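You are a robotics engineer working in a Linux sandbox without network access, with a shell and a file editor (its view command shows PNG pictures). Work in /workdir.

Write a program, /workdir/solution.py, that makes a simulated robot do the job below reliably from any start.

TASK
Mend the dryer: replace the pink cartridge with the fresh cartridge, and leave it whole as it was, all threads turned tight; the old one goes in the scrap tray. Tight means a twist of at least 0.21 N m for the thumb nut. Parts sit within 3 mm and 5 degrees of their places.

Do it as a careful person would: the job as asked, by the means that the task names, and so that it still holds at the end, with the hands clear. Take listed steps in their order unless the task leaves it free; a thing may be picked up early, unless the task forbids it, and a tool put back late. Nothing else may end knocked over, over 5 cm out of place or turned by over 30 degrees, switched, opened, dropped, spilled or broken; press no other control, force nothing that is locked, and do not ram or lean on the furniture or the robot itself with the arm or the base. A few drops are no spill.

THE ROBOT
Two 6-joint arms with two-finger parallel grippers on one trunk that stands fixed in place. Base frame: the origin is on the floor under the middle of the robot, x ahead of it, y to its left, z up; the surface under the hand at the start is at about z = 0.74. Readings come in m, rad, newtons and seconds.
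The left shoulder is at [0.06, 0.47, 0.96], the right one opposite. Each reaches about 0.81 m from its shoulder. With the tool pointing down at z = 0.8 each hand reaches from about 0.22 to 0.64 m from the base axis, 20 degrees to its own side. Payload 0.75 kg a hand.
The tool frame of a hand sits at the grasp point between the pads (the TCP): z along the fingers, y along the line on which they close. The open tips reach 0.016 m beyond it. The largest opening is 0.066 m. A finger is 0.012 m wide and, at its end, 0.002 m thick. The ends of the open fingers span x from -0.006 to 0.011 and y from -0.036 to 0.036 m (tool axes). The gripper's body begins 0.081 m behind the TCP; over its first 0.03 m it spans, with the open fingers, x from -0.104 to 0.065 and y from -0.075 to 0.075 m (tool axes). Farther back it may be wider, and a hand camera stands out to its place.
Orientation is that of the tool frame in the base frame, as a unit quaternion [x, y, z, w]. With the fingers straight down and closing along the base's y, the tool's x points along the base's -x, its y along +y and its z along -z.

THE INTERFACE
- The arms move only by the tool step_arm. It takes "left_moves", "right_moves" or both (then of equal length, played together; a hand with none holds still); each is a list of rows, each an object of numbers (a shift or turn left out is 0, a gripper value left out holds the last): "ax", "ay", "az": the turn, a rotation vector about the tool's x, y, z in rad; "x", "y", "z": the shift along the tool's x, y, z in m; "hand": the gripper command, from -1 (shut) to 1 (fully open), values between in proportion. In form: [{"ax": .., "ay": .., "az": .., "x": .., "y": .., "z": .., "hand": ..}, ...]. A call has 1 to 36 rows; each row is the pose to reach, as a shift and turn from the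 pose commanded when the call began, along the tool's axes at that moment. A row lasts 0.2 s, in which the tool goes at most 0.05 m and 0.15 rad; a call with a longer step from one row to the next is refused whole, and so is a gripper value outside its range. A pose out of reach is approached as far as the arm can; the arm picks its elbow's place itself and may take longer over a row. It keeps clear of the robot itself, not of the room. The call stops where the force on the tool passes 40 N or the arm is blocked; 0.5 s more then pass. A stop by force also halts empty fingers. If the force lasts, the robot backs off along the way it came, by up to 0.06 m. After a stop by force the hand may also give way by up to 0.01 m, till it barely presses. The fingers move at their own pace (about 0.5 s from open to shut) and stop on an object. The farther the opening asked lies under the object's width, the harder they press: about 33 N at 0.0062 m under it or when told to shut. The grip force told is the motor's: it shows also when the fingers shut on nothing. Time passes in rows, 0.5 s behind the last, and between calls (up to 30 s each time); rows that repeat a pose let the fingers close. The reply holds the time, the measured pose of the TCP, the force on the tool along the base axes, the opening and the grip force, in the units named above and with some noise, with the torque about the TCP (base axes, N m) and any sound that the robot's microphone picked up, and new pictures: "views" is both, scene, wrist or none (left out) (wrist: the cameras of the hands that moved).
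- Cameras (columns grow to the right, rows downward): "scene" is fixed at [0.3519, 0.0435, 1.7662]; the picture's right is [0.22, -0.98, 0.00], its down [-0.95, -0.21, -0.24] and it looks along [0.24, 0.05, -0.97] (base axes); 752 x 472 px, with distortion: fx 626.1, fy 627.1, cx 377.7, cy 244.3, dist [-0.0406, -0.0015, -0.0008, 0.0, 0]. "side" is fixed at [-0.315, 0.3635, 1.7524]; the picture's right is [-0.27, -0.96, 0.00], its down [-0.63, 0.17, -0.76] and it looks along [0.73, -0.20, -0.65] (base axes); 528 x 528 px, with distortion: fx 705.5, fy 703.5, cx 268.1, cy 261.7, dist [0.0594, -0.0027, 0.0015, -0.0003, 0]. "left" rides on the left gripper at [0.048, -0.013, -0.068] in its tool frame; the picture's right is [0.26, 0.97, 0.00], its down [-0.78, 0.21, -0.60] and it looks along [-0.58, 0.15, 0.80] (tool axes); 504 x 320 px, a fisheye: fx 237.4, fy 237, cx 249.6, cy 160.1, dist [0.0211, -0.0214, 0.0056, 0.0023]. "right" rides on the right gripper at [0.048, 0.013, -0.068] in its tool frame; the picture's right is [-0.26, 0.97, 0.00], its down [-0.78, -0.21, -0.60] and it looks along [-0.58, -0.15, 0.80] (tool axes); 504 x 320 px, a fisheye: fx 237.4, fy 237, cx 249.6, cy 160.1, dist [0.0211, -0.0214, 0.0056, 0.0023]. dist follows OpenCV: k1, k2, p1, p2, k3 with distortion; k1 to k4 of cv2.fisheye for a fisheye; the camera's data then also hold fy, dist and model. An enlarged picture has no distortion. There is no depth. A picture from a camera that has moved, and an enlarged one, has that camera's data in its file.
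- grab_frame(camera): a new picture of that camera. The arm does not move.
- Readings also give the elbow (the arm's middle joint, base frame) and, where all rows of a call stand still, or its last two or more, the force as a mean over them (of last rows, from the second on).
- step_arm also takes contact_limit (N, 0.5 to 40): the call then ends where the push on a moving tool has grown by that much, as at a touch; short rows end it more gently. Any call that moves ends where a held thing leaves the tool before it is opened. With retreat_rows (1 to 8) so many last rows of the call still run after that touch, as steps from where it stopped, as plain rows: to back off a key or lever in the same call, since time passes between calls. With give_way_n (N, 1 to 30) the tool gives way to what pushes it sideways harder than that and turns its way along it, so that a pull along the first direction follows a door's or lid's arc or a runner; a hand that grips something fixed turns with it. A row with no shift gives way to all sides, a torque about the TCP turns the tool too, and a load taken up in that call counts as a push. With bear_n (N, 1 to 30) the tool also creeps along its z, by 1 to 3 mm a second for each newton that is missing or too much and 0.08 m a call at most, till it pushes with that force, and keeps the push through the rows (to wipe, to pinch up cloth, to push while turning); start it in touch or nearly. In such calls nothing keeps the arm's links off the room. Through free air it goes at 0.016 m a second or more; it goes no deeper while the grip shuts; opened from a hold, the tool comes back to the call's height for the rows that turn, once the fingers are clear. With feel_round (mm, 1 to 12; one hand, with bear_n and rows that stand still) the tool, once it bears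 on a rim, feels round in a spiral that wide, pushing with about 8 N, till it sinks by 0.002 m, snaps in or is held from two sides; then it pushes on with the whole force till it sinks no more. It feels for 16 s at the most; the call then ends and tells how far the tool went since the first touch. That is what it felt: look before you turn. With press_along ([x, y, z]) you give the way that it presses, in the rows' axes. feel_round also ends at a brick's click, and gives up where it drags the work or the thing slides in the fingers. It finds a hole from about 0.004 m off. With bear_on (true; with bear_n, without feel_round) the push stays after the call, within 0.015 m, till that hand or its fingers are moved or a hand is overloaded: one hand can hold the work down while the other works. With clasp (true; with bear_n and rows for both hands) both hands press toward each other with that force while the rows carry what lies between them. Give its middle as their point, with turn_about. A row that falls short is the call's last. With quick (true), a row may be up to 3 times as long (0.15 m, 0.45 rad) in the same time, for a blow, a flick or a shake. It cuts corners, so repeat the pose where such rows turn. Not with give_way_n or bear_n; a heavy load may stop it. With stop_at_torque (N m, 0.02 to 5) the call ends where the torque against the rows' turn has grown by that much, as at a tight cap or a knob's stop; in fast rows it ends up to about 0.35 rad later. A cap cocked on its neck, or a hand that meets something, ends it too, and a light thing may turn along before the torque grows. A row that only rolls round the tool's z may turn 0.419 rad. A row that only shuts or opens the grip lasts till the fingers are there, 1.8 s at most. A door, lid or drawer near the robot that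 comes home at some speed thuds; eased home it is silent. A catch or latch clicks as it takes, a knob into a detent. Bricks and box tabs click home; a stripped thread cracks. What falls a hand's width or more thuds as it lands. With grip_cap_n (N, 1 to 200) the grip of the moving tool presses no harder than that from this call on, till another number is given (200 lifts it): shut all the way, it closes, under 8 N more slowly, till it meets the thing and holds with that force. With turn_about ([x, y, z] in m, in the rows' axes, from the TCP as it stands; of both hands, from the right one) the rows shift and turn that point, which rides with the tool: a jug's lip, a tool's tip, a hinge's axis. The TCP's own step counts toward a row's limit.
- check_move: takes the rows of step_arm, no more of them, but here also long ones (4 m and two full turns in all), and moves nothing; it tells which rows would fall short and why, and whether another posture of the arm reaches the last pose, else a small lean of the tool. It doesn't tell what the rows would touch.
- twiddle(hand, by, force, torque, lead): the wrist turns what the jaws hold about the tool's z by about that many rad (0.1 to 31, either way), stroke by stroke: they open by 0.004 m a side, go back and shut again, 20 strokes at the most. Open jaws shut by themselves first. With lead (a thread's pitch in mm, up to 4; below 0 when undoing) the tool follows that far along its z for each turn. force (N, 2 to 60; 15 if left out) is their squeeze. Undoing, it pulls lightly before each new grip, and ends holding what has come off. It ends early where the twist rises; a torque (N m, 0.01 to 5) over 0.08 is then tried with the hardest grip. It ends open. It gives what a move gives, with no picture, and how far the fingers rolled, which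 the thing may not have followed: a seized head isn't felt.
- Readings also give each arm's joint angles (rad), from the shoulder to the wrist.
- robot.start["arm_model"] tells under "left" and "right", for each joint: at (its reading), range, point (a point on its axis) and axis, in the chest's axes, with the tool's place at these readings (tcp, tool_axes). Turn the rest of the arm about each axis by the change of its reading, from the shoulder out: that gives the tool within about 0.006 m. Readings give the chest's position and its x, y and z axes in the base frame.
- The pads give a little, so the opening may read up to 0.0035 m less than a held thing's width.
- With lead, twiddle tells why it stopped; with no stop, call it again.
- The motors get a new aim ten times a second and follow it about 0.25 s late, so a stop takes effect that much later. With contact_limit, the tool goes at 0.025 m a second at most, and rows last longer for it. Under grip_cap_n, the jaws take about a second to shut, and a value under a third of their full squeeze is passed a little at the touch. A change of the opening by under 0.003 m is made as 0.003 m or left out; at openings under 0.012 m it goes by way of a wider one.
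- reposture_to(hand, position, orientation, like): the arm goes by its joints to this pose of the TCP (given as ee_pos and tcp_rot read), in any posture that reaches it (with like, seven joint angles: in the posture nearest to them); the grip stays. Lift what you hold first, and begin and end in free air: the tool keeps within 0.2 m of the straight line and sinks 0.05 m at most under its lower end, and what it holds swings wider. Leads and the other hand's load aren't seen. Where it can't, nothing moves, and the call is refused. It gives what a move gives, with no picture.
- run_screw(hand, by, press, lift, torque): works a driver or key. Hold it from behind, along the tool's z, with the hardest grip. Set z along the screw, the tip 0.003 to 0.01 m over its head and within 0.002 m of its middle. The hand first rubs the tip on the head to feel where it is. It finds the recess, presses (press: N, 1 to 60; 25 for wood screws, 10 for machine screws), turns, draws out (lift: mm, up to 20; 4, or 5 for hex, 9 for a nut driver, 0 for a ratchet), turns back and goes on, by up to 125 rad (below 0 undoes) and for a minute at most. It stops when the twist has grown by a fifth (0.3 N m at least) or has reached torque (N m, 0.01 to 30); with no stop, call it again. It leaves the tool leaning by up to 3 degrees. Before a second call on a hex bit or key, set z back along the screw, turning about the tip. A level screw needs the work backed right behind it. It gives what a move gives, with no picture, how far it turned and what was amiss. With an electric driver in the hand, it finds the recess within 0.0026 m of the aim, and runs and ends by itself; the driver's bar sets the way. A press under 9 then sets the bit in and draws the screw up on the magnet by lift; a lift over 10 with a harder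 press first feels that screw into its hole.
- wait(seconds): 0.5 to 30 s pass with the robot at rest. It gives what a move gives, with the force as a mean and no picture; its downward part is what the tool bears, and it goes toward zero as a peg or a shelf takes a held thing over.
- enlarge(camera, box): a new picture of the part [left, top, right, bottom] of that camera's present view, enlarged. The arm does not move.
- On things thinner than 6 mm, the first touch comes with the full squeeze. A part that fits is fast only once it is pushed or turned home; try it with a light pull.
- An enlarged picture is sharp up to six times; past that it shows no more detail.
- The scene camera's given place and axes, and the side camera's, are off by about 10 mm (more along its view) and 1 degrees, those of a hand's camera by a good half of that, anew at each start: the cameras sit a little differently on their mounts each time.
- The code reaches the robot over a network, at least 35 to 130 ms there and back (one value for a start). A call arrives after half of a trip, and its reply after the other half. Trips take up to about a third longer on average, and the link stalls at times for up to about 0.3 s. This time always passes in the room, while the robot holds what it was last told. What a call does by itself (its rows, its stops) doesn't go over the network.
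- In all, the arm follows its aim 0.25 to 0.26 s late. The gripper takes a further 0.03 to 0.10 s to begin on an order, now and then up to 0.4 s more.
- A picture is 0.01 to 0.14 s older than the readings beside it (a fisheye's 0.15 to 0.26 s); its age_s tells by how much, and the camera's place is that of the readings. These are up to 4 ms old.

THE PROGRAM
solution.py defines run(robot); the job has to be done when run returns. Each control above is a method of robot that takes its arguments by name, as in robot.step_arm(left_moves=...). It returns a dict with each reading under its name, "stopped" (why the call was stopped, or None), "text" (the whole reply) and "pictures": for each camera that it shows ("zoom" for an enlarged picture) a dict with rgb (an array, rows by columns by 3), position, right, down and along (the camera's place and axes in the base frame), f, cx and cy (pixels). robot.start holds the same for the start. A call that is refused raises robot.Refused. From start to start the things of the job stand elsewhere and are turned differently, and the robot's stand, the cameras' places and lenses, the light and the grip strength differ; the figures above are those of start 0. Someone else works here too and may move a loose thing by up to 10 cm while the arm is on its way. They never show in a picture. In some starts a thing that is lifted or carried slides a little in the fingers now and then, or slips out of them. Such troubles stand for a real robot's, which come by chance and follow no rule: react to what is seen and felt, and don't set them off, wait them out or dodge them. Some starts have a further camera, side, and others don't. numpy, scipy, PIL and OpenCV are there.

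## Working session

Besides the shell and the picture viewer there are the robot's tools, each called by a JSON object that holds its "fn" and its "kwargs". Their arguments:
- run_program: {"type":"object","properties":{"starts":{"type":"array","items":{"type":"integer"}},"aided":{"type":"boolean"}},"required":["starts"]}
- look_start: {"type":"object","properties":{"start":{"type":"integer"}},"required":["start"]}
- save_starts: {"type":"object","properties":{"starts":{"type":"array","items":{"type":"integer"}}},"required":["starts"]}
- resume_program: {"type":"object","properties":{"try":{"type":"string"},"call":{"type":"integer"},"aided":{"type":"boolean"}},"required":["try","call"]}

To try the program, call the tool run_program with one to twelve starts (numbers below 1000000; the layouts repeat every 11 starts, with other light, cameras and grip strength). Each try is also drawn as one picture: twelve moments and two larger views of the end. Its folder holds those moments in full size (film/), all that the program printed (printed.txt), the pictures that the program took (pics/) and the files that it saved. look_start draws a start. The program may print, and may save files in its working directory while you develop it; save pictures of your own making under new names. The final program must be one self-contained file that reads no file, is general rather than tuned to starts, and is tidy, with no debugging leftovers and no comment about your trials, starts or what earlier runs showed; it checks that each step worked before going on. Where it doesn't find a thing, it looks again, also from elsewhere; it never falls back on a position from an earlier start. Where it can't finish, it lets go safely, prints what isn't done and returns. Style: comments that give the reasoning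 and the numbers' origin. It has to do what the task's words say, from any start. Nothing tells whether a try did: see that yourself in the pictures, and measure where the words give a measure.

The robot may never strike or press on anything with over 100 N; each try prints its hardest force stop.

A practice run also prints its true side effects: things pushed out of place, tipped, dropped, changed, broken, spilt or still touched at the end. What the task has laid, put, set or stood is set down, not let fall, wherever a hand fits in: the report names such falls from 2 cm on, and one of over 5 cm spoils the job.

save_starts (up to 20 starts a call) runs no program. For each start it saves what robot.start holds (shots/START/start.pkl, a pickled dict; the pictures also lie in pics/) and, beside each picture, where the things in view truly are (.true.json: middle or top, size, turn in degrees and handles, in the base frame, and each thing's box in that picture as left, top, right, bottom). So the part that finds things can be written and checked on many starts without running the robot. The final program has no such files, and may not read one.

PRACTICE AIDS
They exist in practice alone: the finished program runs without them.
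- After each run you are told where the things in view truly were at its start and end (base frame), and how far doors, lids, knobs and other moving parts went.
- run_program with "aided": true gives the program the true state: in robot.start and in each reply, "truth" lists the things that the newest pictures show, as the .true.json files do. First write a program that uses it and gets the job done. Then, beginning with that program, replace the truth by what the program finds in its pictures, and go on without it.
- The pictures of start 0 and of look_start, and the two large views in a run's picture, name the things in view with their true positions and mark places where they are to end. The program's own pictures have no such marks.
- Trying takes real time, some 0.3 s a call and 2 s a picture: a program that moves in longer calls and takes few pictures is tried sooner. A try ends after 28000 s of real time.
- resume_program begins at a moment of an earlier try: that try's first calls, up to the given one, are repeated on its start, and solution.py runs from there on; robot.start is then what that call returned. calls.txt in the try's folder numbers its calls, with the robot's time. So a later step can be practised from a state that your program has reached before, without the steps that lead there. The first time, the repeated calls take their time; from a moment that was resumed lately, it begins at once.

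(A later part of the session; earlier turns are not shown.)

```bash
cd /workdir && wc -l src/*.py && cat src/a_head.py src/b_shapes.py
```

```text
   94 src/a_head.py
  148 src/b_shapes.py
  156 src/c_vision.py
  299 src/d_arm.py
  137 src/e_room.py
  327 src/f_plan.py
  603 src/g_job.py
 1764 total
"""Change the cartridge of the gas dryer.

Nut, lid and jacket come off the dryer's rod and are stood on free table; the pink
cartridge goes to the tray, the fresh one onto the rod, and the rest back on.

The arm's readings are millimetres and degrees off, far more than the play of the
parts on the rod.  So each grip and each fit is aimed with the hand's own camera:
the outline of a known shape is laid over the picture, and that tells where the
thing lies as seen from the fingers.  Lengths are in m and angles in rad, except
that shapes are written in mm.
"""
import itertools
from collections import namedtuple

import cv2
import numpy as np
from numpy.linalg import inv, norm
from scipy.spatial import ConvexHull
from scipy.spatial.transform import Rotation

UP = np.array([0.0, 0.0, 1.0])
TABLE_Z = 0.74  # from the robot's description


class Trouble(Exception):
    """A step did not work out; the text says which."""


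# ---------------------------------------------------------------- poses

def frame(rotation=None, position=(0, 0, 0)):
    pose = np.eye(4)
    if rotation is not None:
        pose[:3, :3] = rotation
    pose[:3, 3] = position
    return pose


def turn(vector):
    return cv2.Rodrigues(np.asarray(vector, float))[0]


def turn_vector(rotation):
    return Rotation.from_matrix(rotation).as_rotvec()


def twist(step):
    """The pose for six numbers: a shift and a rotation vector."""
    return frame(turn(step[3:]), step[:3])


def untwist(pose):
    return np.r_[pose[:3, 3], turn_vector(pose[:3, :3])]


def apply(pose, points):
    return points @ pose[:3, :3].T + pose[:3, 3]


def moved(pose, shift):
    return frame(pose[:3, :3], pose[:3, 3] + shift)


def standing(position, yaw=0.0):
    return frame(turn(UP * yaw), position)


def carry_over(pose):
    """The matrix that takes a small twist from the frame at pose to the outer frame."""
    rotation = pose[:3, :3]
    lever = np.cross(pose[:3, 3], rotation.T).T
    return np.block([[rotation, lever], [np.zeros((3, 3)), rotation]])


def spread(*deviations):
    return np.diag(np.square(deviations))


def angle_between(a, b):
    return np.arctan2(norm(np.cross(a, b)), np.dot(a, b))


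def swing(a, b):
    """The least rotation that takes the direction a to b."""
    axis = np.cross(a, b)
    return turn(axis / max(norm(axis), 1e-9) * angle_between(a, b))


def carried(pose, before, after):
    """A pose moved along with a round part, whose turn about its own axis does not matter."""
    rotation = swing(before[:3, 2], after[:3, 2])
    return frame(rotation @ pose[:3, :3], after[:3, 3] + rotation @ (pose[:3, 3] - before[:3, 3]))


# ---------------------------------------------------------------- shapes

# An ink tells how the inside of a piece differs from what lies around it, as weights
# of red, green and blue.  ANY takes each change of colour, as bare metal and glass need.
ANY, DARK, YELLOW = (0, 0, 0), (-0.33, -0.33, -0.33), (0.5, 0, -0.5)


class Piece:
    """A convex solid or a flat face, given in mm.  With no ink, it is not looked for."""

    def __init__(self, points, ink=None, clear=False):
        self.points = np.asarray(points, float) / 1000
        self.ink = ink
        flat = np.linalg.matrix_rank(self.points - self.points[0], 1e-6) < 3
        self.faces = None if flat else np.unique(ConvexHull(self.points).equations.round(7), axis=0)
        self.opaque = not flat and not clear
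        self.cut = np.zeros(len(self.points), bool)  # corners where the real thing goes on

    def hides(self, points, eye, slack):
        """Which points lie behind this piece, shrunk by slack, as seen from the eye."""
        outside = self.faces[:, :3] @ eye + self.faces[:, 3] + slack
        closing = (points - eye) @ self.faces[:, :3].T
        with np.errstate(divide="ignore", invalid="ignore"):
            at = -outside / closing
        enters = np.where(closing < 0, at, 0).max(1).clip(0)
        leaves = np.where(closing > 0, at, 1).min(1).clip(max=1)
        return enters < leaves

    def distance(self, points):
        return (points @ self.faces[:, :3].T + self.faces[:, 3]).max(-1)

    def raised(self, height, inked=True):
        return Piece((self.points + UP * height) * 1000, self.ink if inked else None, not self.opaque)


def lathe(profile, ink=None, sides=24, clear=False):
    """A round piece about z, from (radius, height) pairs; a single pair makes a disc."""
    angles = np.arange(sides) * 2 * np.pi / sides
    return Piece([(r * np.cos(a), r * np.sin(a), z) for r, z in profile for a in angles], ink, clear)


def block(xs, ys, zs, ink=None, rounding=0.0):
    corners = np.array(list(itertools.product(xs, ys, zs)), float)
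    ways = np.array([w for w in itertools.product((-1, 0, 1), repeat=3) if any(w)], float)
    ways /= norm(ways, axis=1)[:, None]
    points = [corner + rounding * (way - out) for corner, out in zip(corners, np.sign(corners - corners.mean(0)))
              for way in ways if (way * out >= 0).all()]
    return Piece(np.unique(points, axis=0), ink)


def fingers(gap, whole=False):
    """The fingers in the tool frame: their last 26 mm, which are plain wedges and were
    measured in the hand camera's picture, or a hull that holds them up to the body."""
    root = ([(x, y, -75) for x in (-26, 26) for y in (6, 40)] if whole
            else [(x, y, -10) for x in (-10.8, 13.3) for y in (2.7, 13.3)])
    wedge = np.array([(x, y, 16) for x in (-1.7, 8.3) for y in (0, 1.6)] + root) + (0, gap * 500, 0)
    pair = [Piece(wedge * (1, side, 1), DARK) for side in (1, -1)]
    for finger in pair:
        finger.cut[4:] = True
    return pair


# All shapes stand on z = 0.  Their sizes were measured in enlarged pictures.
NUT = [lathe([(8.8, 0), (8.8, 3)]), lathe([(16, 3), (16, 16)], DARK, sides=12),
       lathe([(16, 16)], ANY, sides=12), lathe([(4.25, 16)], ANY)]
NUT_UNDERSIDE = [lathe([(8.8, 0), (8.8, 3)], ANY), lathe([(4.7, 0)], ANY), lathe([(16, 3)], ANY, sides=12)]
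LID = [lathe([(23, 0), (24.5, 2), (24.5, 6)]), lathe([(29, 6), (29, 12), (28, 14.5)], ANY),
       lathe([(28, 14.5)], ANY), lathe([(14, 14.5), (14, 28)], ANY), lathe([(14, 28)], ANY),
       lathe([(4.5, 28)], ANY)]
LID_UNDERSIDE = [lathe([(23, 0), (24.5, 2), (24.5, 6)], ANY), lathe([(23, 0)], ANY), lathe([(4.5, 0)], ANY),
                 lathe([(29, 6)], ANY)]
JACKET = [lathe([(27.8, 0), (27.8, 90)], ANY, clear=True), lathe([(27.8, 90)], ANY), lathe([(24.9, 90)], ANY)]
JACKET_UNDERSIDE = [lathe([(27.8, 0)], ANY), lathe([(24.9, 0)], ANY)]
CARTRIDGE = [lathe([(20.4, 0), (20.4, 7)], ANY), lathe([(20, 7), (20, 68)], ANY),
             lathe([(20.4, 68), (20.4, 75)], ANY), lathe([(20.4, 75)], ANY), lathe([(5.75, 75)], ANY)]
CARTRIDGE_UNDERSIDE = [lathe([(20.4, 0)], ANY), lathe([(5.75, 0)], ANY)]
BASE = [block((-44.8, 44.8), (-44.8, 44.8), (0, 24), DARK, rounding=2.7),
        block((44, 66.1), (-11.2, 11.2), (3.2,), ANY), block((-66.1, -44), (-11.2, 11.2), (3.2,), ANY),
        lathe([(24.3, 24), (24.3, 28.4), (22.5, 31)]), lathe([(22.5, 31)], ANY),
        lathe([(4, 31), (4, 144.2), (3, 146)], ANY), lathe([(3, 146)], ANY)]
DRYER_HULL = [block((-45, 45), (-45, 45), (0, 24)), block((-66, 66), (-11, 11), (0, 7)),  # base and tabs
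              block((-29, 29), (45, 76), (0, 19)),                                        # nozzles
              lathe([(24.3, 24), (24.3, 31)]),
              lathe([(14, 31), (14, 146)])]  # the rod, too thick to slip between the points of a gripper
NOZZLE_TIPS = np.array([(-0.022, 0.065, 0), (0.022, 0.065, 0)])
TRAY = [block((-65, 65), (-60, 60), (0, 35), YELLOW, rounding=3)]
TRAY_HULL = [wall for side in (1, -1) for wall in (block((61 * side, 65 * side), (-60, 60), (0, 35)),
                                                   block((-65, 65), (56 * side, 60 * side), (0, 35)))]
TRUNK = [block((-300, 180), (-600, 600), (700, 835))] + [block((-20, 140), (y - 80, y + 80), (835, 1020))
                                                         for y in (-470, 470)]  # slab and shoulders
ROD_TOP, TRAY_FLOOR = 0.146, 0.004

# How far a part may be from where it is believed to be: shifts and turns about its middle, base axes.
SEEN_CLOSE = spread(0.002, 0.002, 0.001, 0.005, 0.005, 0.03)
SEEN_FROM_AFAR = spread(0.008, 0.008, 0.001, 0.005, 0.005, 0.08)
ON_THE_ROD = spread(0.0012, 0.0012, 0.004, 0.015, 0.015, 0.03)
LEANING = spread(0.008, 0.008, 0.006, 0.15, 0.15, 0.15)


class Part:
    """A loose, round part.  seat is the height of its foot on the dryer; pinches tell at what height
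    of it the fingers take it and how wide it is there, upright and fallen.  rests are the tilts in which
    it can lie on a table, stages those in which it may be let go on its way back to upright."""

    def __init__(self, name, shape, underside, seat, pinches, rests=(0, 90), stages=()):
        self.name, self.upper, self.underside, self.seat, self.pinches = name, shape, underside, seat, pinches
        self.rests, self.stages, self.either_end = np.radians(rests), np.radians(stages), max(rests) < 180
        self.hull = [Piece(piece.points * 1000) for piece in shape if piece.faces is not None]
        self.skin = np.vstack([piece.points for piece in self.hull])
        self.radius, self.height = norm(self.skin[:, :2], axis=1).max(), self.skin[:, 2].max()
        self.pose, self.doubt = None, SEEN_FROM_AFAR  # in the base frame, as last seen
        self.on_rod = self.lost = False
        self.unproven = []  # poses that a search has given and no grip has borne out

    def shape(self, pose=None):
        return self.upper + self.underside * int((self.pose if pose is None else pose)[2, 2] < 0.5)

    @property
    def fallen(self):
        return bool(self.pose[2, 2] < 0.5)

    @property
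    def grip(self):
        return self.pinches[-self.fallen][0]

    @property
    def width(self):
        return self.pinches[-self.fallen][1]

    def middle(self, pose=None):
        return apply(self.pose if pose is None else pose, UP * self.height / 2)

    def misses(self, pose):
        """How often a search has given this pose in vain; the same spot with another axis counts half."""
        return sum(1 if (abs if self.either_end else float)(pose[:3, 2] @ wrong[:3, 2]) > 0.9 else 0.5
                   for wrong in self.unproven if norm(self.middle(pose) - self.middle(wrong)) < 0.025)

    def own_doubt(self, pose, doubt):
        """A doubt in the part's own frame, with the turn about its axis left open."""
        into = carry_over(inv(pose) @ frame(None, self.middle(pose)))
        return into @ doubt @ into.T + spread(0, 0, 0, 0, 0, 0.5)

    def resting(self, spot, tilt=0.0, heading=0.0):
        """The pose with its middle over the spot and its lowest point at the spot's height."""
        pose = frame(turn(UP * heading) @ turn([0, tilt, 0]))
        return moved(pose, spot - np.r_[self.middle(pose)[:2], apply(pose, self.skin)[:, 2].min()])
```

```bash
cd /workdir && cat src/c_vision.py
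```

```text
# ---------------------------------------------------------------- laying a shape over a picture

Outline = namedtuple("Outline", "points normals inks")
Fit = namedtuple("Fit", "pose spread score")  # pose: of the shape in the camera's frame
# Scores: a bare table gets 0.1, a shiny or clear part in poor light 0.25, and most things 0.4 to 0.7.
SEEN, CLEAR, SURE = 0.2, 0.3, 0.4


class View:
    """An enlarged picture, which is free of distortion."""

    def __init__(self, picture, pose=None):
        self.rgb = picture["rgb"].astype(np.float32)
        self.size = np.array(self.rgb.shape[1::-1])
        self.f, self.centre = picture["f"], np.array([picture["cx"], picture["cy"]])
        axes = np.column_stack([picture["right"], picture["down"], picture["along"]])
        self.pose = frame(Rotation.from_matrix(axes).as_matrix(), picture["position"]) if pose is None else pose
        # Divided by the brightness around it, an edge counts the same in light and shade;
        # the 30 grey levels keep the grain of black areas from counting as edges.
        light = cv2.GaussianBlur(self.rgb.mean(2), (0, 0), 25)[..., None] + 30
        self.sharp = cv2.GaussianBlur(self.rgb, (0, 0), 0.8) / light
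        self.soft = cv2.GaussianBlur(self.sharp, (0, 0), 2.0)

    def project(self, points):
        return self.f * points[..., :2] / points[..., 2:] + self.centre

    def blueness(self, points):
        """Blue over red at points of the camera's frame; 5 grey levels steady it in the dark."""
        red, _, blue = sample(self.rgb, self.project(points[None]))[0].T
        return (blue + 5) / (red + 5)

    def ray(self, pixels):
        flat = (np.asarray(pixels, float) - self.centre) / self.f
        return np.concatenate([flat, np.ones_like(flat[..., :1])], -1)


def sample(image, pixels):
    pixels = pixels.astype(np.float32)
    return cv2.remap(image, pixels[..., 0], pixels[..., 1], cv2.INTER_LINEAR, borderMode=cv2.BORDER_REPLICATE)


def outline(view, shape, pose, blockers, spacing=5.0):
    """Points along the visible rims of a shape, with the outward direction in the picture.
    Blockers are (pose, shape) pairs, in the camera's frame too, that may stand in front."""
    found = [np.zeros((0, 8))]
    for piece in shape:
        corners = apply(pose, piece.points)
        if piece.ink is None or corners[:, 2].min() < 0.01:
            continue
        if piece.faces is None and abs(corners[0] @ pose[:3, 2]) < 0.2 * norm(corners[0]):
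            continue  # seen edge on, a face only repeats the solid's outline
        pixels = view.project(corners)
        first = cv2.convexHull(pixels.astype(np.float32), returnPoints=False)[:, 0]
        second = np.roll(first, -1)
        sides = pixels[second] - pixels[first]
        ends = np.r_[0, np.cumsum(norm(sides, axis=1))]
        along = np.arange(spacing / 2, ends[-1], spacing)
        side = np.searchsorted(ends, along) - 1
        a, b, length = first[side], second[side], np.diff(ends)[side]
        share = (along - ends[side]) / length
        share = share * corners[a, 2] / (share * corners[a, 2] + (1 - share) * corners[b, 2])
        points = piece.points[a] + share[:, None] * (piece.points[b] - piece.points[a])
        at = view.project(apply(pose, points))
        seen = ((at > 3) & (at < view.size - 4)).all(1) & ~(piece.cut[a] & piece.cut[b])
        normals = np.c_[sides[side, 1], -sides[side, 0]] / length[:, None]
        found.append(np.c_[points, normals, np.tile(piece.ink, (len(points), 1))][seen])
    found = np.vstack(found)
    # A shape's own pieces are shrunk so as not to hide their rims; others are grown for safety.
    for where, pieces, slack in [(pose, shape, 0.0003)] + [(*blocker, -0.001) for blocker in blockers]:
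        to_blocker = inv(where)
        for piece in pieces:
            if piece.opaque:
                found = found[~piece.hides(apply(to_blocker @ pose, found[:, :3]), to_blocker[:3, 3], slack)]
    return Outline(found[:, :3], found[:, 3:5], found[:, 5:])


def contrast(inside, outside, inks):
    step = inside - outside
    inked = np.einsum("ijk,ik->ij", step, inks).clip(0)
    return np.where(inks.any(1)[:, None], inked, np.sqrt(np.einsum("ijk,ijk->ij", step, step)) / 1.5)


def edges_across(view, pixels, rim, reach):
    """For each point of a rim, the four best edges within reach px: offset and merit (0 to 1)."""
    offsets = np.arange(-reach - 1, reach + 1.01, 0.5)
    across = pixels[:, None] + rim.normals[:, None] * offsets[:, None]
    tangent = (rim.normals[:, ::-1] * (-1, 1))[:, None]
    colours = sum(sample(view.sharp, across + tangent * k) for k in (-1.5, 0, 1.5)) / 3
    strength = contrast(colours[:, :-2], colours[:, 2:], rim.inks)
    before, here, after = strength[:, :-2], strength[:, 1:-1], strength[:, 2:]
    # A step of 5 % counts half: that is about twice the grain.
    merit = ((here >= after) & (here > before)) * here**2 / (here**2 + 0.05**2) * (1 + np.tanh(here / 0.3)) / 2
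    peak = offsets[2:-2] + 0.25 * ((before - after) / np.minimum(before - 2 * here + after, -1e-6)).clip(-1, 1)
    best = np.argsort(-merit, axis=1)[:, :4]
    return np.take_along_axis(peak, best, 1), np.take_along_axis(merit, best, 1)


def slide(view, shape, pose, blockers, reach):
    """Slides the outline over the picture by up to reach px: the best (merit, pose)."""
    rim = outline(view, shape, pose, blockers, 7.0)
    if len(rim.points) < 12:
        return 0.0, pose
    rim = Outline(*(values[::len(values) // 120 + 1] for values in rim))
    pixels = view.project(apply(pose, rim.points))
    shifts = np.array(list(itertools.product(np.arange(-reach, reach + 1, 3.0), repeat=2)))
    at, out = pixels[:, None] + shifts, rim.normals[:, None] * 2.5
    merit = np.tanh(contrast(sample(view.soft, at - out), sample(view.soft, at + out), rim.inks) / 0.15).mean(0)
    middle = pixels.mean(0)
    return merit.max(), frame(swing(view.ray(middle), view.ray(middle + shifts[merit.argmax()]))) @ pose


def snap(view, shape, pose, blockers, expected, doubt):
    """Draws the outline onto the picture's edges, from 8 px off down to less than one.
    The expected pose and its covariance settle whatever the edges leave open."""
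    stiffness = inv(doubt)
    for width in (8, 4, 2, 1, 0.7):
        rim = outline(view, shape, pose, blockers)
        if len(rim.points) < 15:
            return Fit(pose, doubt, 0.0)
        points = apply(pose, rim.points)
        offsets, merit = edges_across(view, view.project(points), rim, 3 * width + 2)
        pull = np.c_[rim.normals, -(rim.normals * points[:, :2]).sum(1) / points[:, 2]] * view.f / points[:, 2:]
        pull = pull @ pose[:3, :3]
        slope = np.c_[pull, np.cross(rim.points, pull)]
        astray, step = untwist(inv(expected) @ pose), np.zeros(6)
        for narrowing in np.linspace(1.3, 0.8, 6):
            like = merit * np.exp(-0.5 * ((offsets - (slope @ step)[:, None]) / (width * narrowing))**2)
            weight = like / (like.sum(1, keepdims=True) + 0.1) / (1 + width**2 / 2)
            firmness = slope.T @ (slope * weight.sum(1)[:, None]) + stiffness
            step = np.linalg.solve(firmness, slope.T @ (weight * offsets).sum(1) - stiffness @ astray)
        pose = pose @ twist(step)
    support = (merit * np.exp(-0.5 * (offsets - (slope @ step)[:, None])**2)).max(1)
    astray += step
    # The score is the share of the outline that lies on edges, less a little for straying
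    # and a lot for straying by more than four deviations.
    strayed = astray @ stiffness @ astray
    return Fit(pose, inv(firmness), support.sum() / (len(support) + 5) - 0.004 * strayed - 0.015 * max(0, strayed - 16))


def collar_agrees(view, pose):
    """Whether the nut's brass collar shows at its foot and not at its top, as far as those are in sight.
    Brass has under a fifth as much blue as red; the black knob has half, even in warm light."""
    rings = lathe([(6.7, 1), (6.7, 18)]).points
    rings = rings[~NUT[1].hides(rings, inv(pose)[:3, 3], 0)]
    return np.mean((view.blueness(apply(pose, rings)) < 0.35) == (rings[:, 2] < 0.01)) > 0.65


def match(view, shape, expected, doubt, blockers=(), tries=8, reach=30):
    """The best fit from the expected pose and from poses scattered around it."""
    scatter = np.random.default_rng(0).normal(size=(tries, 6)) @ np.linalg.cholesky(doubt).T
    starts = [expected] + [expected @ twist(step) for step in scatter]
    slid = sorted((slide(view, shape, start, blockers, reach) for start in starts), key=lambda s: -s[0])
    starts = [expected] + [pose for _, pose in slid[:5]]
    return max((snap(view, shape, start, blockers, expected, doubt) for start in starts), key=lambda f: f.score)
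```

```bash
cd /workdir && cat src/d_arm.py src/e_room.py
```

```text
# ---------------------------------------------------------------- the arms

class Chain:
    """The six moving joints: waist, shoulder, elbow, forearm, wrist, roll."""

    def __init__(self, start, side):
        model = start["arm_model"][side]
        chest = frame(np.transpose(start["chest axes"]), start["chest position"])
        self.used = norm(model["axis"], axis=1) > 0.5
        self.rest = np.array(model["at"])[self.used]
        self.axes = np.array(model["axis"])[self.used] @ chest[:3, :3].T
        self.axes /= norm(self.axes, axis=1)[:, None]
        self.pivots = apply(chest, np.array(model["point"])[self.used])
        self.shoulder = self.pivots[1]
        axes = Rotation.from_matrix(chest[:3, :3] @ np.transpose(model["tool_axes"])).as_matrix()
        self.tool = frame(axes, apply(chest, np.array(model["tcp"])))
        self.low, self.high = np.transpose(model["range"])[:, self.used]
        self.low[2] = 0.42  # the elbow is straight at 0.2, where the arm can't be steered

    def unfold(self, joints):
        """The tool's pose, and its shift and turn for a turn of each joint."""
        pose, axes, pivots = np.eye(4), [], []
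        for axis, pivot, angle in zip(self.axes, self.pivots, joints - self.rest):
            axes.append(pose[:3, :3] @ axis)
            pivots.append(apply(pose, pivot))
            rotation = turn(axis * angle)
            pose = pose @ frame(rotation, pivot - rotation @ pivot)
        pose = pose @ self.tool
        return pose, np.vstack([np.cross(axes, pose[:3, 3] - pivots).T, np.transpose(axes)])

    def pose(self, joints):
        return self.unfold(joints)[0]

    def solve(self, goal, joints):
        """The joints near the given ones that come closest to the goal.  A radian counts
        as only 0.1 m, so that at the end of its reach the tool leans before it falls short."""
        weights = np.array([1, 1, 1, 0.1, 0.1, 0.1])
        for _ in range(25):
            pose, slopes = self.unfold(joints)
            miss = weights * np.r_[goal[:3, 3] - pose[:3, 3], turn_vector(goal[:3, :3] @ pose[:3, :3].T)]
            slopes = slopes * weights[:, None]
            for _ in range(2):
                step = np.linalg.solve(slopes.T @ slopes + 1e-6 * np.eye(6), slopes.T @ miss)
                at_stop = ((joints <= self.low) & (step < 0)) | ((joints >= self.high) & (step > 0))
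                slopes = slopes * ~at_stop
            joints = np.clip(joints + step / max(1, abs(step).max() / 0.5), self.low, self.high)
            if abs(step).max() < 1e-4:
                break
        return joints


Sighting = namedtuple("Sighting", "score pose error doubt")


class Hand:
    """One arm with its gripper and camera.  All poses here are the best guess of true ones."""

    ROW = ("x", "y", "z", "ax", "ay", "az")
    UNKNOWN = spread(0.006, 0.006, 0.008, 0.05, 0.05, 0.05)  # the readings' error, as the description gives it

    def __init__(self, robot, side):
        self.robot, self.side = robot, side
        self.chain = Chain(robot.start, side)
        self.take_readings(robot.start)
        self.command = self.joints.copy()
        picture = robot.start["pictures"][side]
        self.lens = picture["f"], picture["cx"], picture["cy"]
        self.eye, self.eye_known = inv(self.read) @ View(picture).pose, False
        self.error = np.zeros(6)  # shift and turn about the TCP, base axes, from the read pose to the true one
        self.fixes = []           # (joints, error, its covariance) as the camera has found them
        self.knocks = []          # poses in which the hand was stopped; it is not planned into them again
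        self.part = self.hold = None  # what is in the fingers, and its pose in the tool frame

    def take_readings(self, reply):
        def reading(name):
            return np.array(reply[f"{self.side}_{name}"], float)
        # The joints' angles are rounded to 1 mrad; the position, told to 0.1 mm, refines them.
        joints = reading("joint angles")[self.chain.used]
        pose, slopes = self.chain.unfold(joints)
        self.joints = joints + np.linalg.pinv(slopes[:3]) @ (reading("ee_pos") - pose[:3, 3])
        self.read = self.chain.pose(self.joints)
        self.gap, self.torque = float(reading("finger_gap")), reading("ft_torque")
        self.borne = reading("ft_force")[2]  # friction alone makes this up to 5 N

    def slack(self):
        """A joint sticks until its command is this far ahead of it (measured by moving each one
        to and fro).  The shoulder's friction grows with the arm's weight on it, so with the reach."""
        reach = norm((self.read[:3, 3] - self.chain.shoulder)[:2])
        return np.array([4.0, 24 * reach, 7.0, 2.0, 3.0, 4.5]) / 1000

    # ---- where the hand truly is

    def corrected(self, read, error=None):
        error = self.error if error is None else error
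        return frame(turn(error[3:]) @ read[:3, :3], read[:3, 3] + error[:3])

    @property
    def pose(self):
        return self.corrected(self.read)

    @property
    def camera(self):
        return self.pose @ self.eye

    def pose_at(self, joints):
        return self.corrected(self.chain.pose(joints))

    def joints_for(self, goal, near):
        return self.chain.solve(self.corrected(goal, -self.error), near)

    def nearest_fix(self, joints):
        """The error found in the most similar posture, and how far it can be trusted in this one.
        The error changes by about 4 mm and 0.03 rad per radian of the joints, hardly with the roll."""
        if not self.fixes:
            return np.zeros(6), self.UNKNOWN
        apart = [norm((joints - fix[0]) * (1, 1, 1, 1, 1, 0.15)) for fix in self.fixes]
        index = np.argmin(apart - 0.01 * np.arange(len(apart)))  # the newer, the better
        shift, tilt = 0.0005 + 0.006 * min(apart[index], 1.2), 0.003 + 0.04 * min(apart[index], 1.2)
        return self.fixes[index][1], self.fixes[index][2] + spread(shift, shift, shift, tilt, tilt, tilt)

    # ---- seeing

    def look(self, half_width=0.5, below=0.0):
        """A picture from the top edge of the fisheye, which looks along the fingers, down to
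        a little below its middle; both measures are in radians from that middle."""
        self.take_readings(self.robot.wait(seconds=0.5))  # the picture is up to 0.26 s old
        self.check_hold(None)
        f, cx, cy = self.lens
        box = [cx - half_width * f, 0, cx + half_width * f, cy + below * f]
        return View(self.robot.enlarge(camera=self.side, box=[int(v) for v in box])["pictures"]["zoom"])

    def find_eye(self):
        """The camera sits some 5 mm off its told place; the fingers in its picture give the true one."""
        for gap in (0.066, 0.045, 0.03):
            self.open(gap)
            fit = match(self.look(0.6, 0.3), fingers(self.gap), inv(self.eye),
                        spread(0.006, 0.006, 0.006, 0.004, 0.004, 0.004), tries=12, reach=45)
            if fit.score > 0.5:
                self.eye, self.eye_known = inv(fit.pose), True
                return
        raise Trouble(f"the {self.side} camera does not make out its fingers")

    def in_the_way(self, others=()):
        """What may hide something from the camera: the fingers, their load, and other (pose, shape)s."""
        blockers = [(inv(self.eye), fingers(self.gap, whole=True))]
        if self.part:
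            blockers.append((inv(self.eye) @ self.hold, self.part.hull))
        return blockers + [(inv(self.camera) @ pose, shape) for pose, shape in others]

    def sight(self, view, shape, pose, doubt, others=(), anchor=None, **search):
        """Looks for a shape near a pose that is known up to the covariance doubt.  What the picture
        shows amiss is shared out between the thing and the hand by how unsure each one is.
        With an anchor, only the place of that point of the shape is trusted, not its tilt."""
        expected = inv(self.camera) @ pose
        effect = -carry_over(inv(pose) @ frame(None, self.pose[:3, 3]))
        own = self.nearest_fix(self.joints)[1]
        fit = match(view, shape, expected, doubt + effect @ own @ effect.T, self.in_the_way(others), **search)
        if fit.score < CLEAR:  # once more, as if the hand were as unsure as at the start
            unsure = own + self.UNKNOWN
            wider = match(view, shape, expected, doubt + effect @ unsure @ effect.T, self.in_the_way(others),
                          tries=32, reach=45)
            if wider.score > fit.score + 0.05:
                fit, own = wider, unsure
        both = doubt + effect @ own @ effect.T
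        if anchor is not None:
            there = fit.pose @ frame(None, anchor)
            fit = Fit(carried(fit.pose, there, frame(expected[:3, :3], there[:3, 3])), both, fit.score)
        pose = pose @ twist(doubt @ inv(both) @ untwist(inv(expected) @ fit.pose))
        tool = pose @ inv(fit.pose) @ inv(self.eye)
        gain = own @ effect.T @ inv(both)
        error = np.r_[tool[:3, 3] - self.read[:3, 3], turn_vector(tool[:3, :3] @ self.read[:3, :3].T)]
        return Sighting(fit.score, pose, error, own - gain @ (both - fit.spread) @ gain.T)

    def believe(self, sighting):
        self.error = sighting.error
        self.fixes.append((self.joints, sighting.error, sighting.doubt))

    # ---- moving

    def send(self, rows, **options):
        try:
            reply = self.robot.step_arm(**{f"{self.side}_moves": rows}, **options)
        except self.robot.Refused as refusal:
            raise Trouble(f"a move of the {self.side} arm was refused: {refusal}") from None
        self.take_readings(reply)
        if reply["stopped"]:
            self.command = self.joints.copy()  # after a stop the robot aims at where it is
        return reply["stopped"]

    def follow(self, path):
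        """Goes through joint positions, each joint's command ahead by its slack.  What the arm
        has stayed behind beyond that is sag, and is written off."""
        path = [joints for a, b in zip([self.joints] + path, path)
                for joints in np.linspace(a, b, int(self.rows_apart(self.chain.pose(a), self.chain.pose(b)) / 1.15) + 2)[1:]]
        for first in range(0, len(path), 20):
            slack = self.slack()
            self.command = self.joints + np.clip(self.command - self.joints, -slack, slack)
            origin, at, rows = inv(self.chain.pose(self.command)), self.joints, []
            for joints in path[first:first + 20]:
                moves = abs(joints - at) > 0.001  # the encoders count in steps of 1.5 mrad
                self.command = np.where(moves, joints + np.sign(joints - at) * slack, self.command)
                at = np.where(moves, joints, at)
                rows.append(dict(zip(self.ROW, untwist(origin @ self.chain.pose(self.command)).tolist())))
            self.check_hold(self.send(rows + rows[-1:]))

    def check_hold(self, stopped):
        if self.part and (self.gap < self.part.width - 0.008 or "left the tool" in (stopped or "")):
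            part, self.part = self.part, None
            part.pose = self.pose @ self.hold
            raise Trouble(f"the {part.name} slipped out")
        if stopped:
            self.knocks.append(self.pose)
            raise Trouble(f"the {self.side} arm was stopped: {stopped}")

    def straight(self, joints, goal, stride):
        """The joint positions along a straight line, stride m or 0.1 rad apart at most."""
        start = self.pose_at(joints)
        shift, rotation = goal[:3, 3] - start[:3, 3], turn_vector(goal[:3, :3] @ start[:3, :3].T)
        count = int(max(norm(shift) / stride, norm(rotation) / 0.1)) + 1
        path = [joints]
        for share in np.arange(1, count + 1) / count:
            between = frame(turn(rotation * share) @ start[:3, :3], start[:3, 3] + shift * share)
            path.append(self.joints_for(between, path[-1]))
        return path[1:]

    @staticmethod
    def rows_apart(a, b):
        """In rows of 0.03 m and 0.11 rad, which leaves room for the slack within the robot's limits."""
        step = untwist(inv(a) @ b)
        return max(norm(step[:3]) / 0.03, norm(step[3:]) / 0.11)

    def thinned(self, path):
        """Leaves out what positions it can."""
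        poses, kept = [self.chain.pose(joints) for joints in path], []
        last = self.read
        for joints, pose, following in zip(path, poses, poses[1:]):
            if self.rows_apart(last, following) > 1:
                kept.append(joints)
                last = pose
        return kept + path[-1:]

    def line(self, goal, stride=0.01):
        self.follow(self.straight(self.joints, goal, stride))

    def creep(self, shift, point, pressing=False):
        """Shifts a point of the tool frame by a few mm.  A turn of the aim comes out some 3 mrad wrong,
        which is 1 mm at the finger tips.  So the aim is only shifted, as far as it takes to drag
        the joints through their slack and along."""
        slack = self.slack()
        ahead = np.clip(self.command - self.joints, -slack, slack)
        if not pressing:  # in free air, a longer lead is more likely misjudged than real
            self.command += 0.3 * (self.joints + ahead - self.command)
        aim, slopes = self.chain.unfold(self.command)
        per_shift = np.linalg.pinv(slopes)[:, :3]
        effect = slopes[:3] + np.cross(slopes[3:].T, aim[:3, :3] @ point).T
        step = np.zeros(3)
        for _ in range(200):
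            pull = ahead + per_shift @ step
            step += 0.2 * (shift - effect @ (pull - np.clip(pull, -slack, slack)))
        self.command = self.chain.solve(moved(aim, step), self.command)
        self.check_hold(self.send([dict(zip(self.ROW, (step @ aim[:3, :3]).tolist()))] * 2))

    def miss(self, goal, point):
        return apply(goal, point) - apply(self.pose, point)

    def settle(self, goal, point=np.array([0, 0, 0.013]), within=0.0007):
        """Nudges the hand until a point of the tool frame, else the middle of the pads, is at its goal."""
        for attempt in range(7):
            if self.borne > 10:  # something bears the hand, and it would only drag on that
                goal = moved(goal, UP * (0.002 - self.miss(goal, point)[2]).clip(0))
            miss, askew = self.miss(goal, point), norm(turn_vector(goal[:3, :3] @ self.pose[:3, :3].T))
            if norm(miss) > 0.006 or askew > (0.04 if attempt else 0.02):
                self.line(goal)
            elif norm(miss[:2]) > within or abs(miss[2]) > 0.0015:
                self.creep(miss, point)
            else:
                return

    def relax(self):
        """Takes the push out of the arm by aiming at where it is."""
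        row = untwist(inv(self.chain.pose(self.command)) @ self.read)
        self.command = self.joints.copy()
        self.check_hold(self.send([dict(zip(self.ROW, row.tolist()))] * 2))

    def roll(self, angle, stride=0.4, **options):
        """Turns the tool about its z and nothing else; tells why it stopped, if it did."""
        count = int(abs(angle) / stride) + 1
        self.command[5] -= angle  # the last joint's axis is the tool's -z
        return self.send([{"az": angle * (i + 1) / count} for i in range(count)], **options)

    def open(self, gap):
        self.part = self.hold = None
        if abs(gap - self.gap) > 0.002:
            self.send([{"hand": float(np.clip(gap / 0.033 - 1, -1, 1))}])

    def shut(self):
        self.send([{"hand": -1.0}])


# ---------------------------------------------------------------- the table from above

class Survey:
    """A picture from above, laid flat on the table in cells of 2.5 mm."""

    CELL, CORNER, CELLS = 0.0025, np.array([0.05, -0.6]), (440, 700)

    def __init__(self, view):
        self.view = view
        self.grid = self.CORNER + self.CELL * np.dstack(np.indices(self.CELLS))
        pixels = view.project(apply(inv(view.pose), np.dstack([self.grid, np.full(self.CELLS, TABLE_Z)])))
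        self.seen = ((pixels > 1) & (pixels < view.size - 2)).all(2)
        self.rgb = sample(cv2.GaussianBlur(view.rgb, (0, 0), 0.8), pixels)
        red, green, blue = np.log(self.rgb + 8).transpose(2, 0, 1)
        # Colours are taken as ratios to the table's, which fills most of the space
        # in front of the robot; that takes out the light and the camera's cast.
        colour = np.dstack([red - green, blue - green, green])
        ahead = self.seen & (abs(self.grid - (0.5, 0.15)) < (0.2, 0.3)).all(2)
        table = np.median(colour[ahead if ahead.any() else self.seen], 0)
        self.red, self.blue, self.light = (colour - table).transpose(2, 0, 1)
        self.yellow = self.seen & (self.blue < -0.5)
        # Glare makes the table as white as paper, but it has no edges.  So the bare table
        # is every smooth patch that on the whole has the table's colour.
        smooth = cv2.GaussianBlur(colour * (2, 2, 1), (0, 0), 1.0)
        self.steep = norm(np.dstack(np.gradient(smooth, axis=(0, 1))), axis=2)
        count, patches = cv2.connectedComponents(((self.steep < 0.04) & self.seen).astype(np.uint8), connectivity=4)
        self.bare = np.zeros(self.CELLS, bool)
        for label in np.flatnonzero(np.bincount(patches.ravel(), minlength=count)[1:] > 400) + 1:
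            patch = patches == label
            if abs(np.median(self.red[patch])) < 0.09 and abs(np.median(self.blue[patch])) < 0.12:
                self.bare |= patch & (self.blue > -0.25) & (self.light > -1.0)
        self.room = cv2.distanceTransform(self.bare.astype(np.uint8), cv2.DIST_L2, 5) * self.CELL

    def share(self, mask, inner, outer):
        """For each cell, the share of the ring around it that the mask covers."""
        reach = int(outer / self.CELL)
        radius = norm(np.indices((2 * reach + 1,) * 2) - reach, axis=0) * self.CELL
        ring = ((radius >= inner) & (radius <= outer)).astype(np.float32)
        return cv2.filter2D(mask.astype(np.float32), -1, ring / ring.sum())

    def changes(self, earlier):
        """Where the picture differs from an earlier one of the same camera by more than grain and soft
        shadows do.  Even the clear jacket darkens the table by a tenth."""
        step = cv2.GaussianBlur(np.log((self.rgb + 30) / (earlier.rgb + 30)), (0, 0), 1.0)
        shade = cv2.medianBlur((128 + 200 * step).clip(0, 255).astype(np.uint8), 51) / 200 - 0.64
        step = norm(step - shade, axis=2)
        return (step > 0.04 + 4 * np.median(step[earlier.bare])) & self.seen

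    def disc(self, radius):
        return cv2.getStructuringElement(cv2.MORPH_ELLIPSE, (2 * round(radius / self.CELL) + 1,) * 2)

    def hidden(self, things, margin=0.005):
        """The cells that (pose, shape)s hide from the camera."""
        cover, eye = np.zeros(self.CELLS, np.uint8), self.view.pose[:3, 3]
        for pose, shape in things:
            for piece in shape:
                rays = apply(pose, piece.points) - eye
                spots = eye[:2] + rays[:, :2] * (TABLE_Z - eye[2]) / np.minimum(rays[:, 2:], -0.005)
                cells = ((spots.clip(-20, 20) - self.CORNER) / self.CELL).astype(np.int32)
                cv2.fillConvexPoly(cover, cv2.convexHull(cells[:, ::-1].copy()), 1)
        return cv2.dilate(cover, self.disc(margin)) > 0

    def foreign(self, things):
        """The cells within 10 mm of what is not bare table, a thin line, or one of the things with its shadow."""
        rest = (~self.bare & ~self.hidden(things, 0.035)).astype(np.uint8)
        return cv2.dilate(cv2.erode(rest, self.disc(0.005)), self.disc(0.015)) > 0

    def table_top(self):
        """The cells well inside the table's outline."""
        corners = cv2.convexHull(cv2.findNonZero(self.bare.astype(np.uint8)))
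        return cv2.erode(cv2.fillConvexPoly(np.zeros(self.CELLS, np.uint8), corners, 1), self.disc(0.015)) > 0

    def walls(self, square):
        """Walls along the table's far edges, which run along the axes of this pose."""
        ways = [axis * np.sign(axis[0]) for axis in square[:3, :2].T]
        return [Piece([1000 * (((self.grid[self.bare] @ way[:2]).max() + depth) * way + along * np.cross(UP, way) + height * UP)
                       for depth in (0, 0.3) for along in (-1, 1) for height in (0.7, 1.4)]) for way in ways]

    def peaks(self, merit, apart, height, count):
        """The foot points of things that show at this height where the merit is highest."""
        places, eye = [], self.view.pose[:3, 3]
        while len(places) < count and merit.max() > 0.01:
            spot = self.grid[np.unravel_index(merit.argmax(), self.CELLS)]
            merit = merit * (norm(self.grid - spot, axis=2) > apart)
            places.append(np.r_[spot + (eye[:2] - spot) * height / (eye[2] - TABLE_Z), TABLE_Z])
        return places

    def islands(self, mask, radius, height, count=3):
        """The best places for a patch of the mask with bare table around it, unlike the leaflet's drawings."""
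        mask = mask & self.seen
        merit = self.share(mask, 0, radius) - self.share(mask, radius + 0.02, radius + 0.045)
        return self.peaks(merit * self.share(self.bare, radius + 0.025, radius + 0.05)**2, radius + 0.02, height, count)

    def find(self, shape, places, yaws=(0.0,)):
        """The pose at one of the places in which the shape fits the picture best, or None."""
        to_camera, doubt = inv(self.view.pose), spread(0.015, 0.015, 0.002, 0.01, 0.01, 0.2)
        fits = [match(self.view, shape, to_camera @ standing(place, yaw), doubt, tries=0, reach=12)
                for place in places for yaw in yaws]
        best = max(fits, key=lambda fit: fit.score, default=None)
        if best is None or best.score < 0.2:
            return None
        pose = self.view.pose @ best.pose
        return standing(np.r_[pose[:2, 3], TABLE_Z], np.arctan2(pose[1, 0], pose[0, 0]))

    def leaflet(self, dryer):
        """A wedge that holds the leaflet, the nearest large white sheet: it rises from its foot
        by 0.27 m over 0.19 m.  An empty list if there is none."""
        white = self.seen & ~self.bare & (self.light > -0.3) & (self.red > 0.07) & (self.blue > -0.15)
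        sheet = cv2.morphologyEx(white.astype(np.uint8), cv2.MORPH_OPEN, np.ones((5, 5), np.uint8))
        sheet = cv2.morphologyEx(sheet, cv2.MORPH_CLOSE, np.ones((5, 5), np.uint8))
        edges = []
        for contour in cv2.findContours(sheet, cv2.RETR_EXTERNAL, cv2.CHAIN_APPROX_SIMPLE)[0]:
            if cv2.contourArea(contour) * self.CELL**2 < 0.02:
                continue
            filled = cv2.fillPoly(np.zeros_like(sheet), [contour], 1)
            core = cv2.erode(filled, np.ones((13, 13), np.uint8))  # drops the lid where it seems to touch
            cells = np.argwhere(filled & cv2.dilate(core, np.ones((15, 15), np.uint8))).astype(np.int32)
            if len(cells):
                corners = self.CORNER + self.CELL * cv2.approxPolyDP(cv2.convexHull(cells), 8, True)[:, 0]
                edges += [(a, b) for a, b in zip(corners, np.roll(corners, -1, 0)) if norm(a - b) > 0.15]
        if not edges:
            return []
        a, b = min(edges, key=lambda edge: norm(np.linspace(*edge, 20) - dryer[:2], axis=1).min())
        along = np.r_[b - a, 0] / norm(b - a)
        back = np.cross(UP, along) * np.sign(np.cross(UP, along)[:2] @ (a - dryer[:2]))
        ends = np.r_[a, TABLE_Z] - 0.01 * along, np.r_[b, TABLE_Z] + 0.01 * along
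        return [Piece([1000 * (end + depth * back + height * UP) for end in ends
                       for depth, height in ((0, 0), (0.19, 0.27), (0.25, 0.27), (0.25, 0))])]

    @classmethod
    def at(cls, values, positions):
        """What a map of the cells holds at these places; beyond its border, nothing."""
        cells = np.round((positions[..., :2] - cls.CORNER) / cls.CELL).astype(int)
        inside = ((cells >= 0) & (cells < cls.CELLS)).all(-1)
        return values[cells[..., 0] * inside, cells[..., 1] * inside] * inside
```

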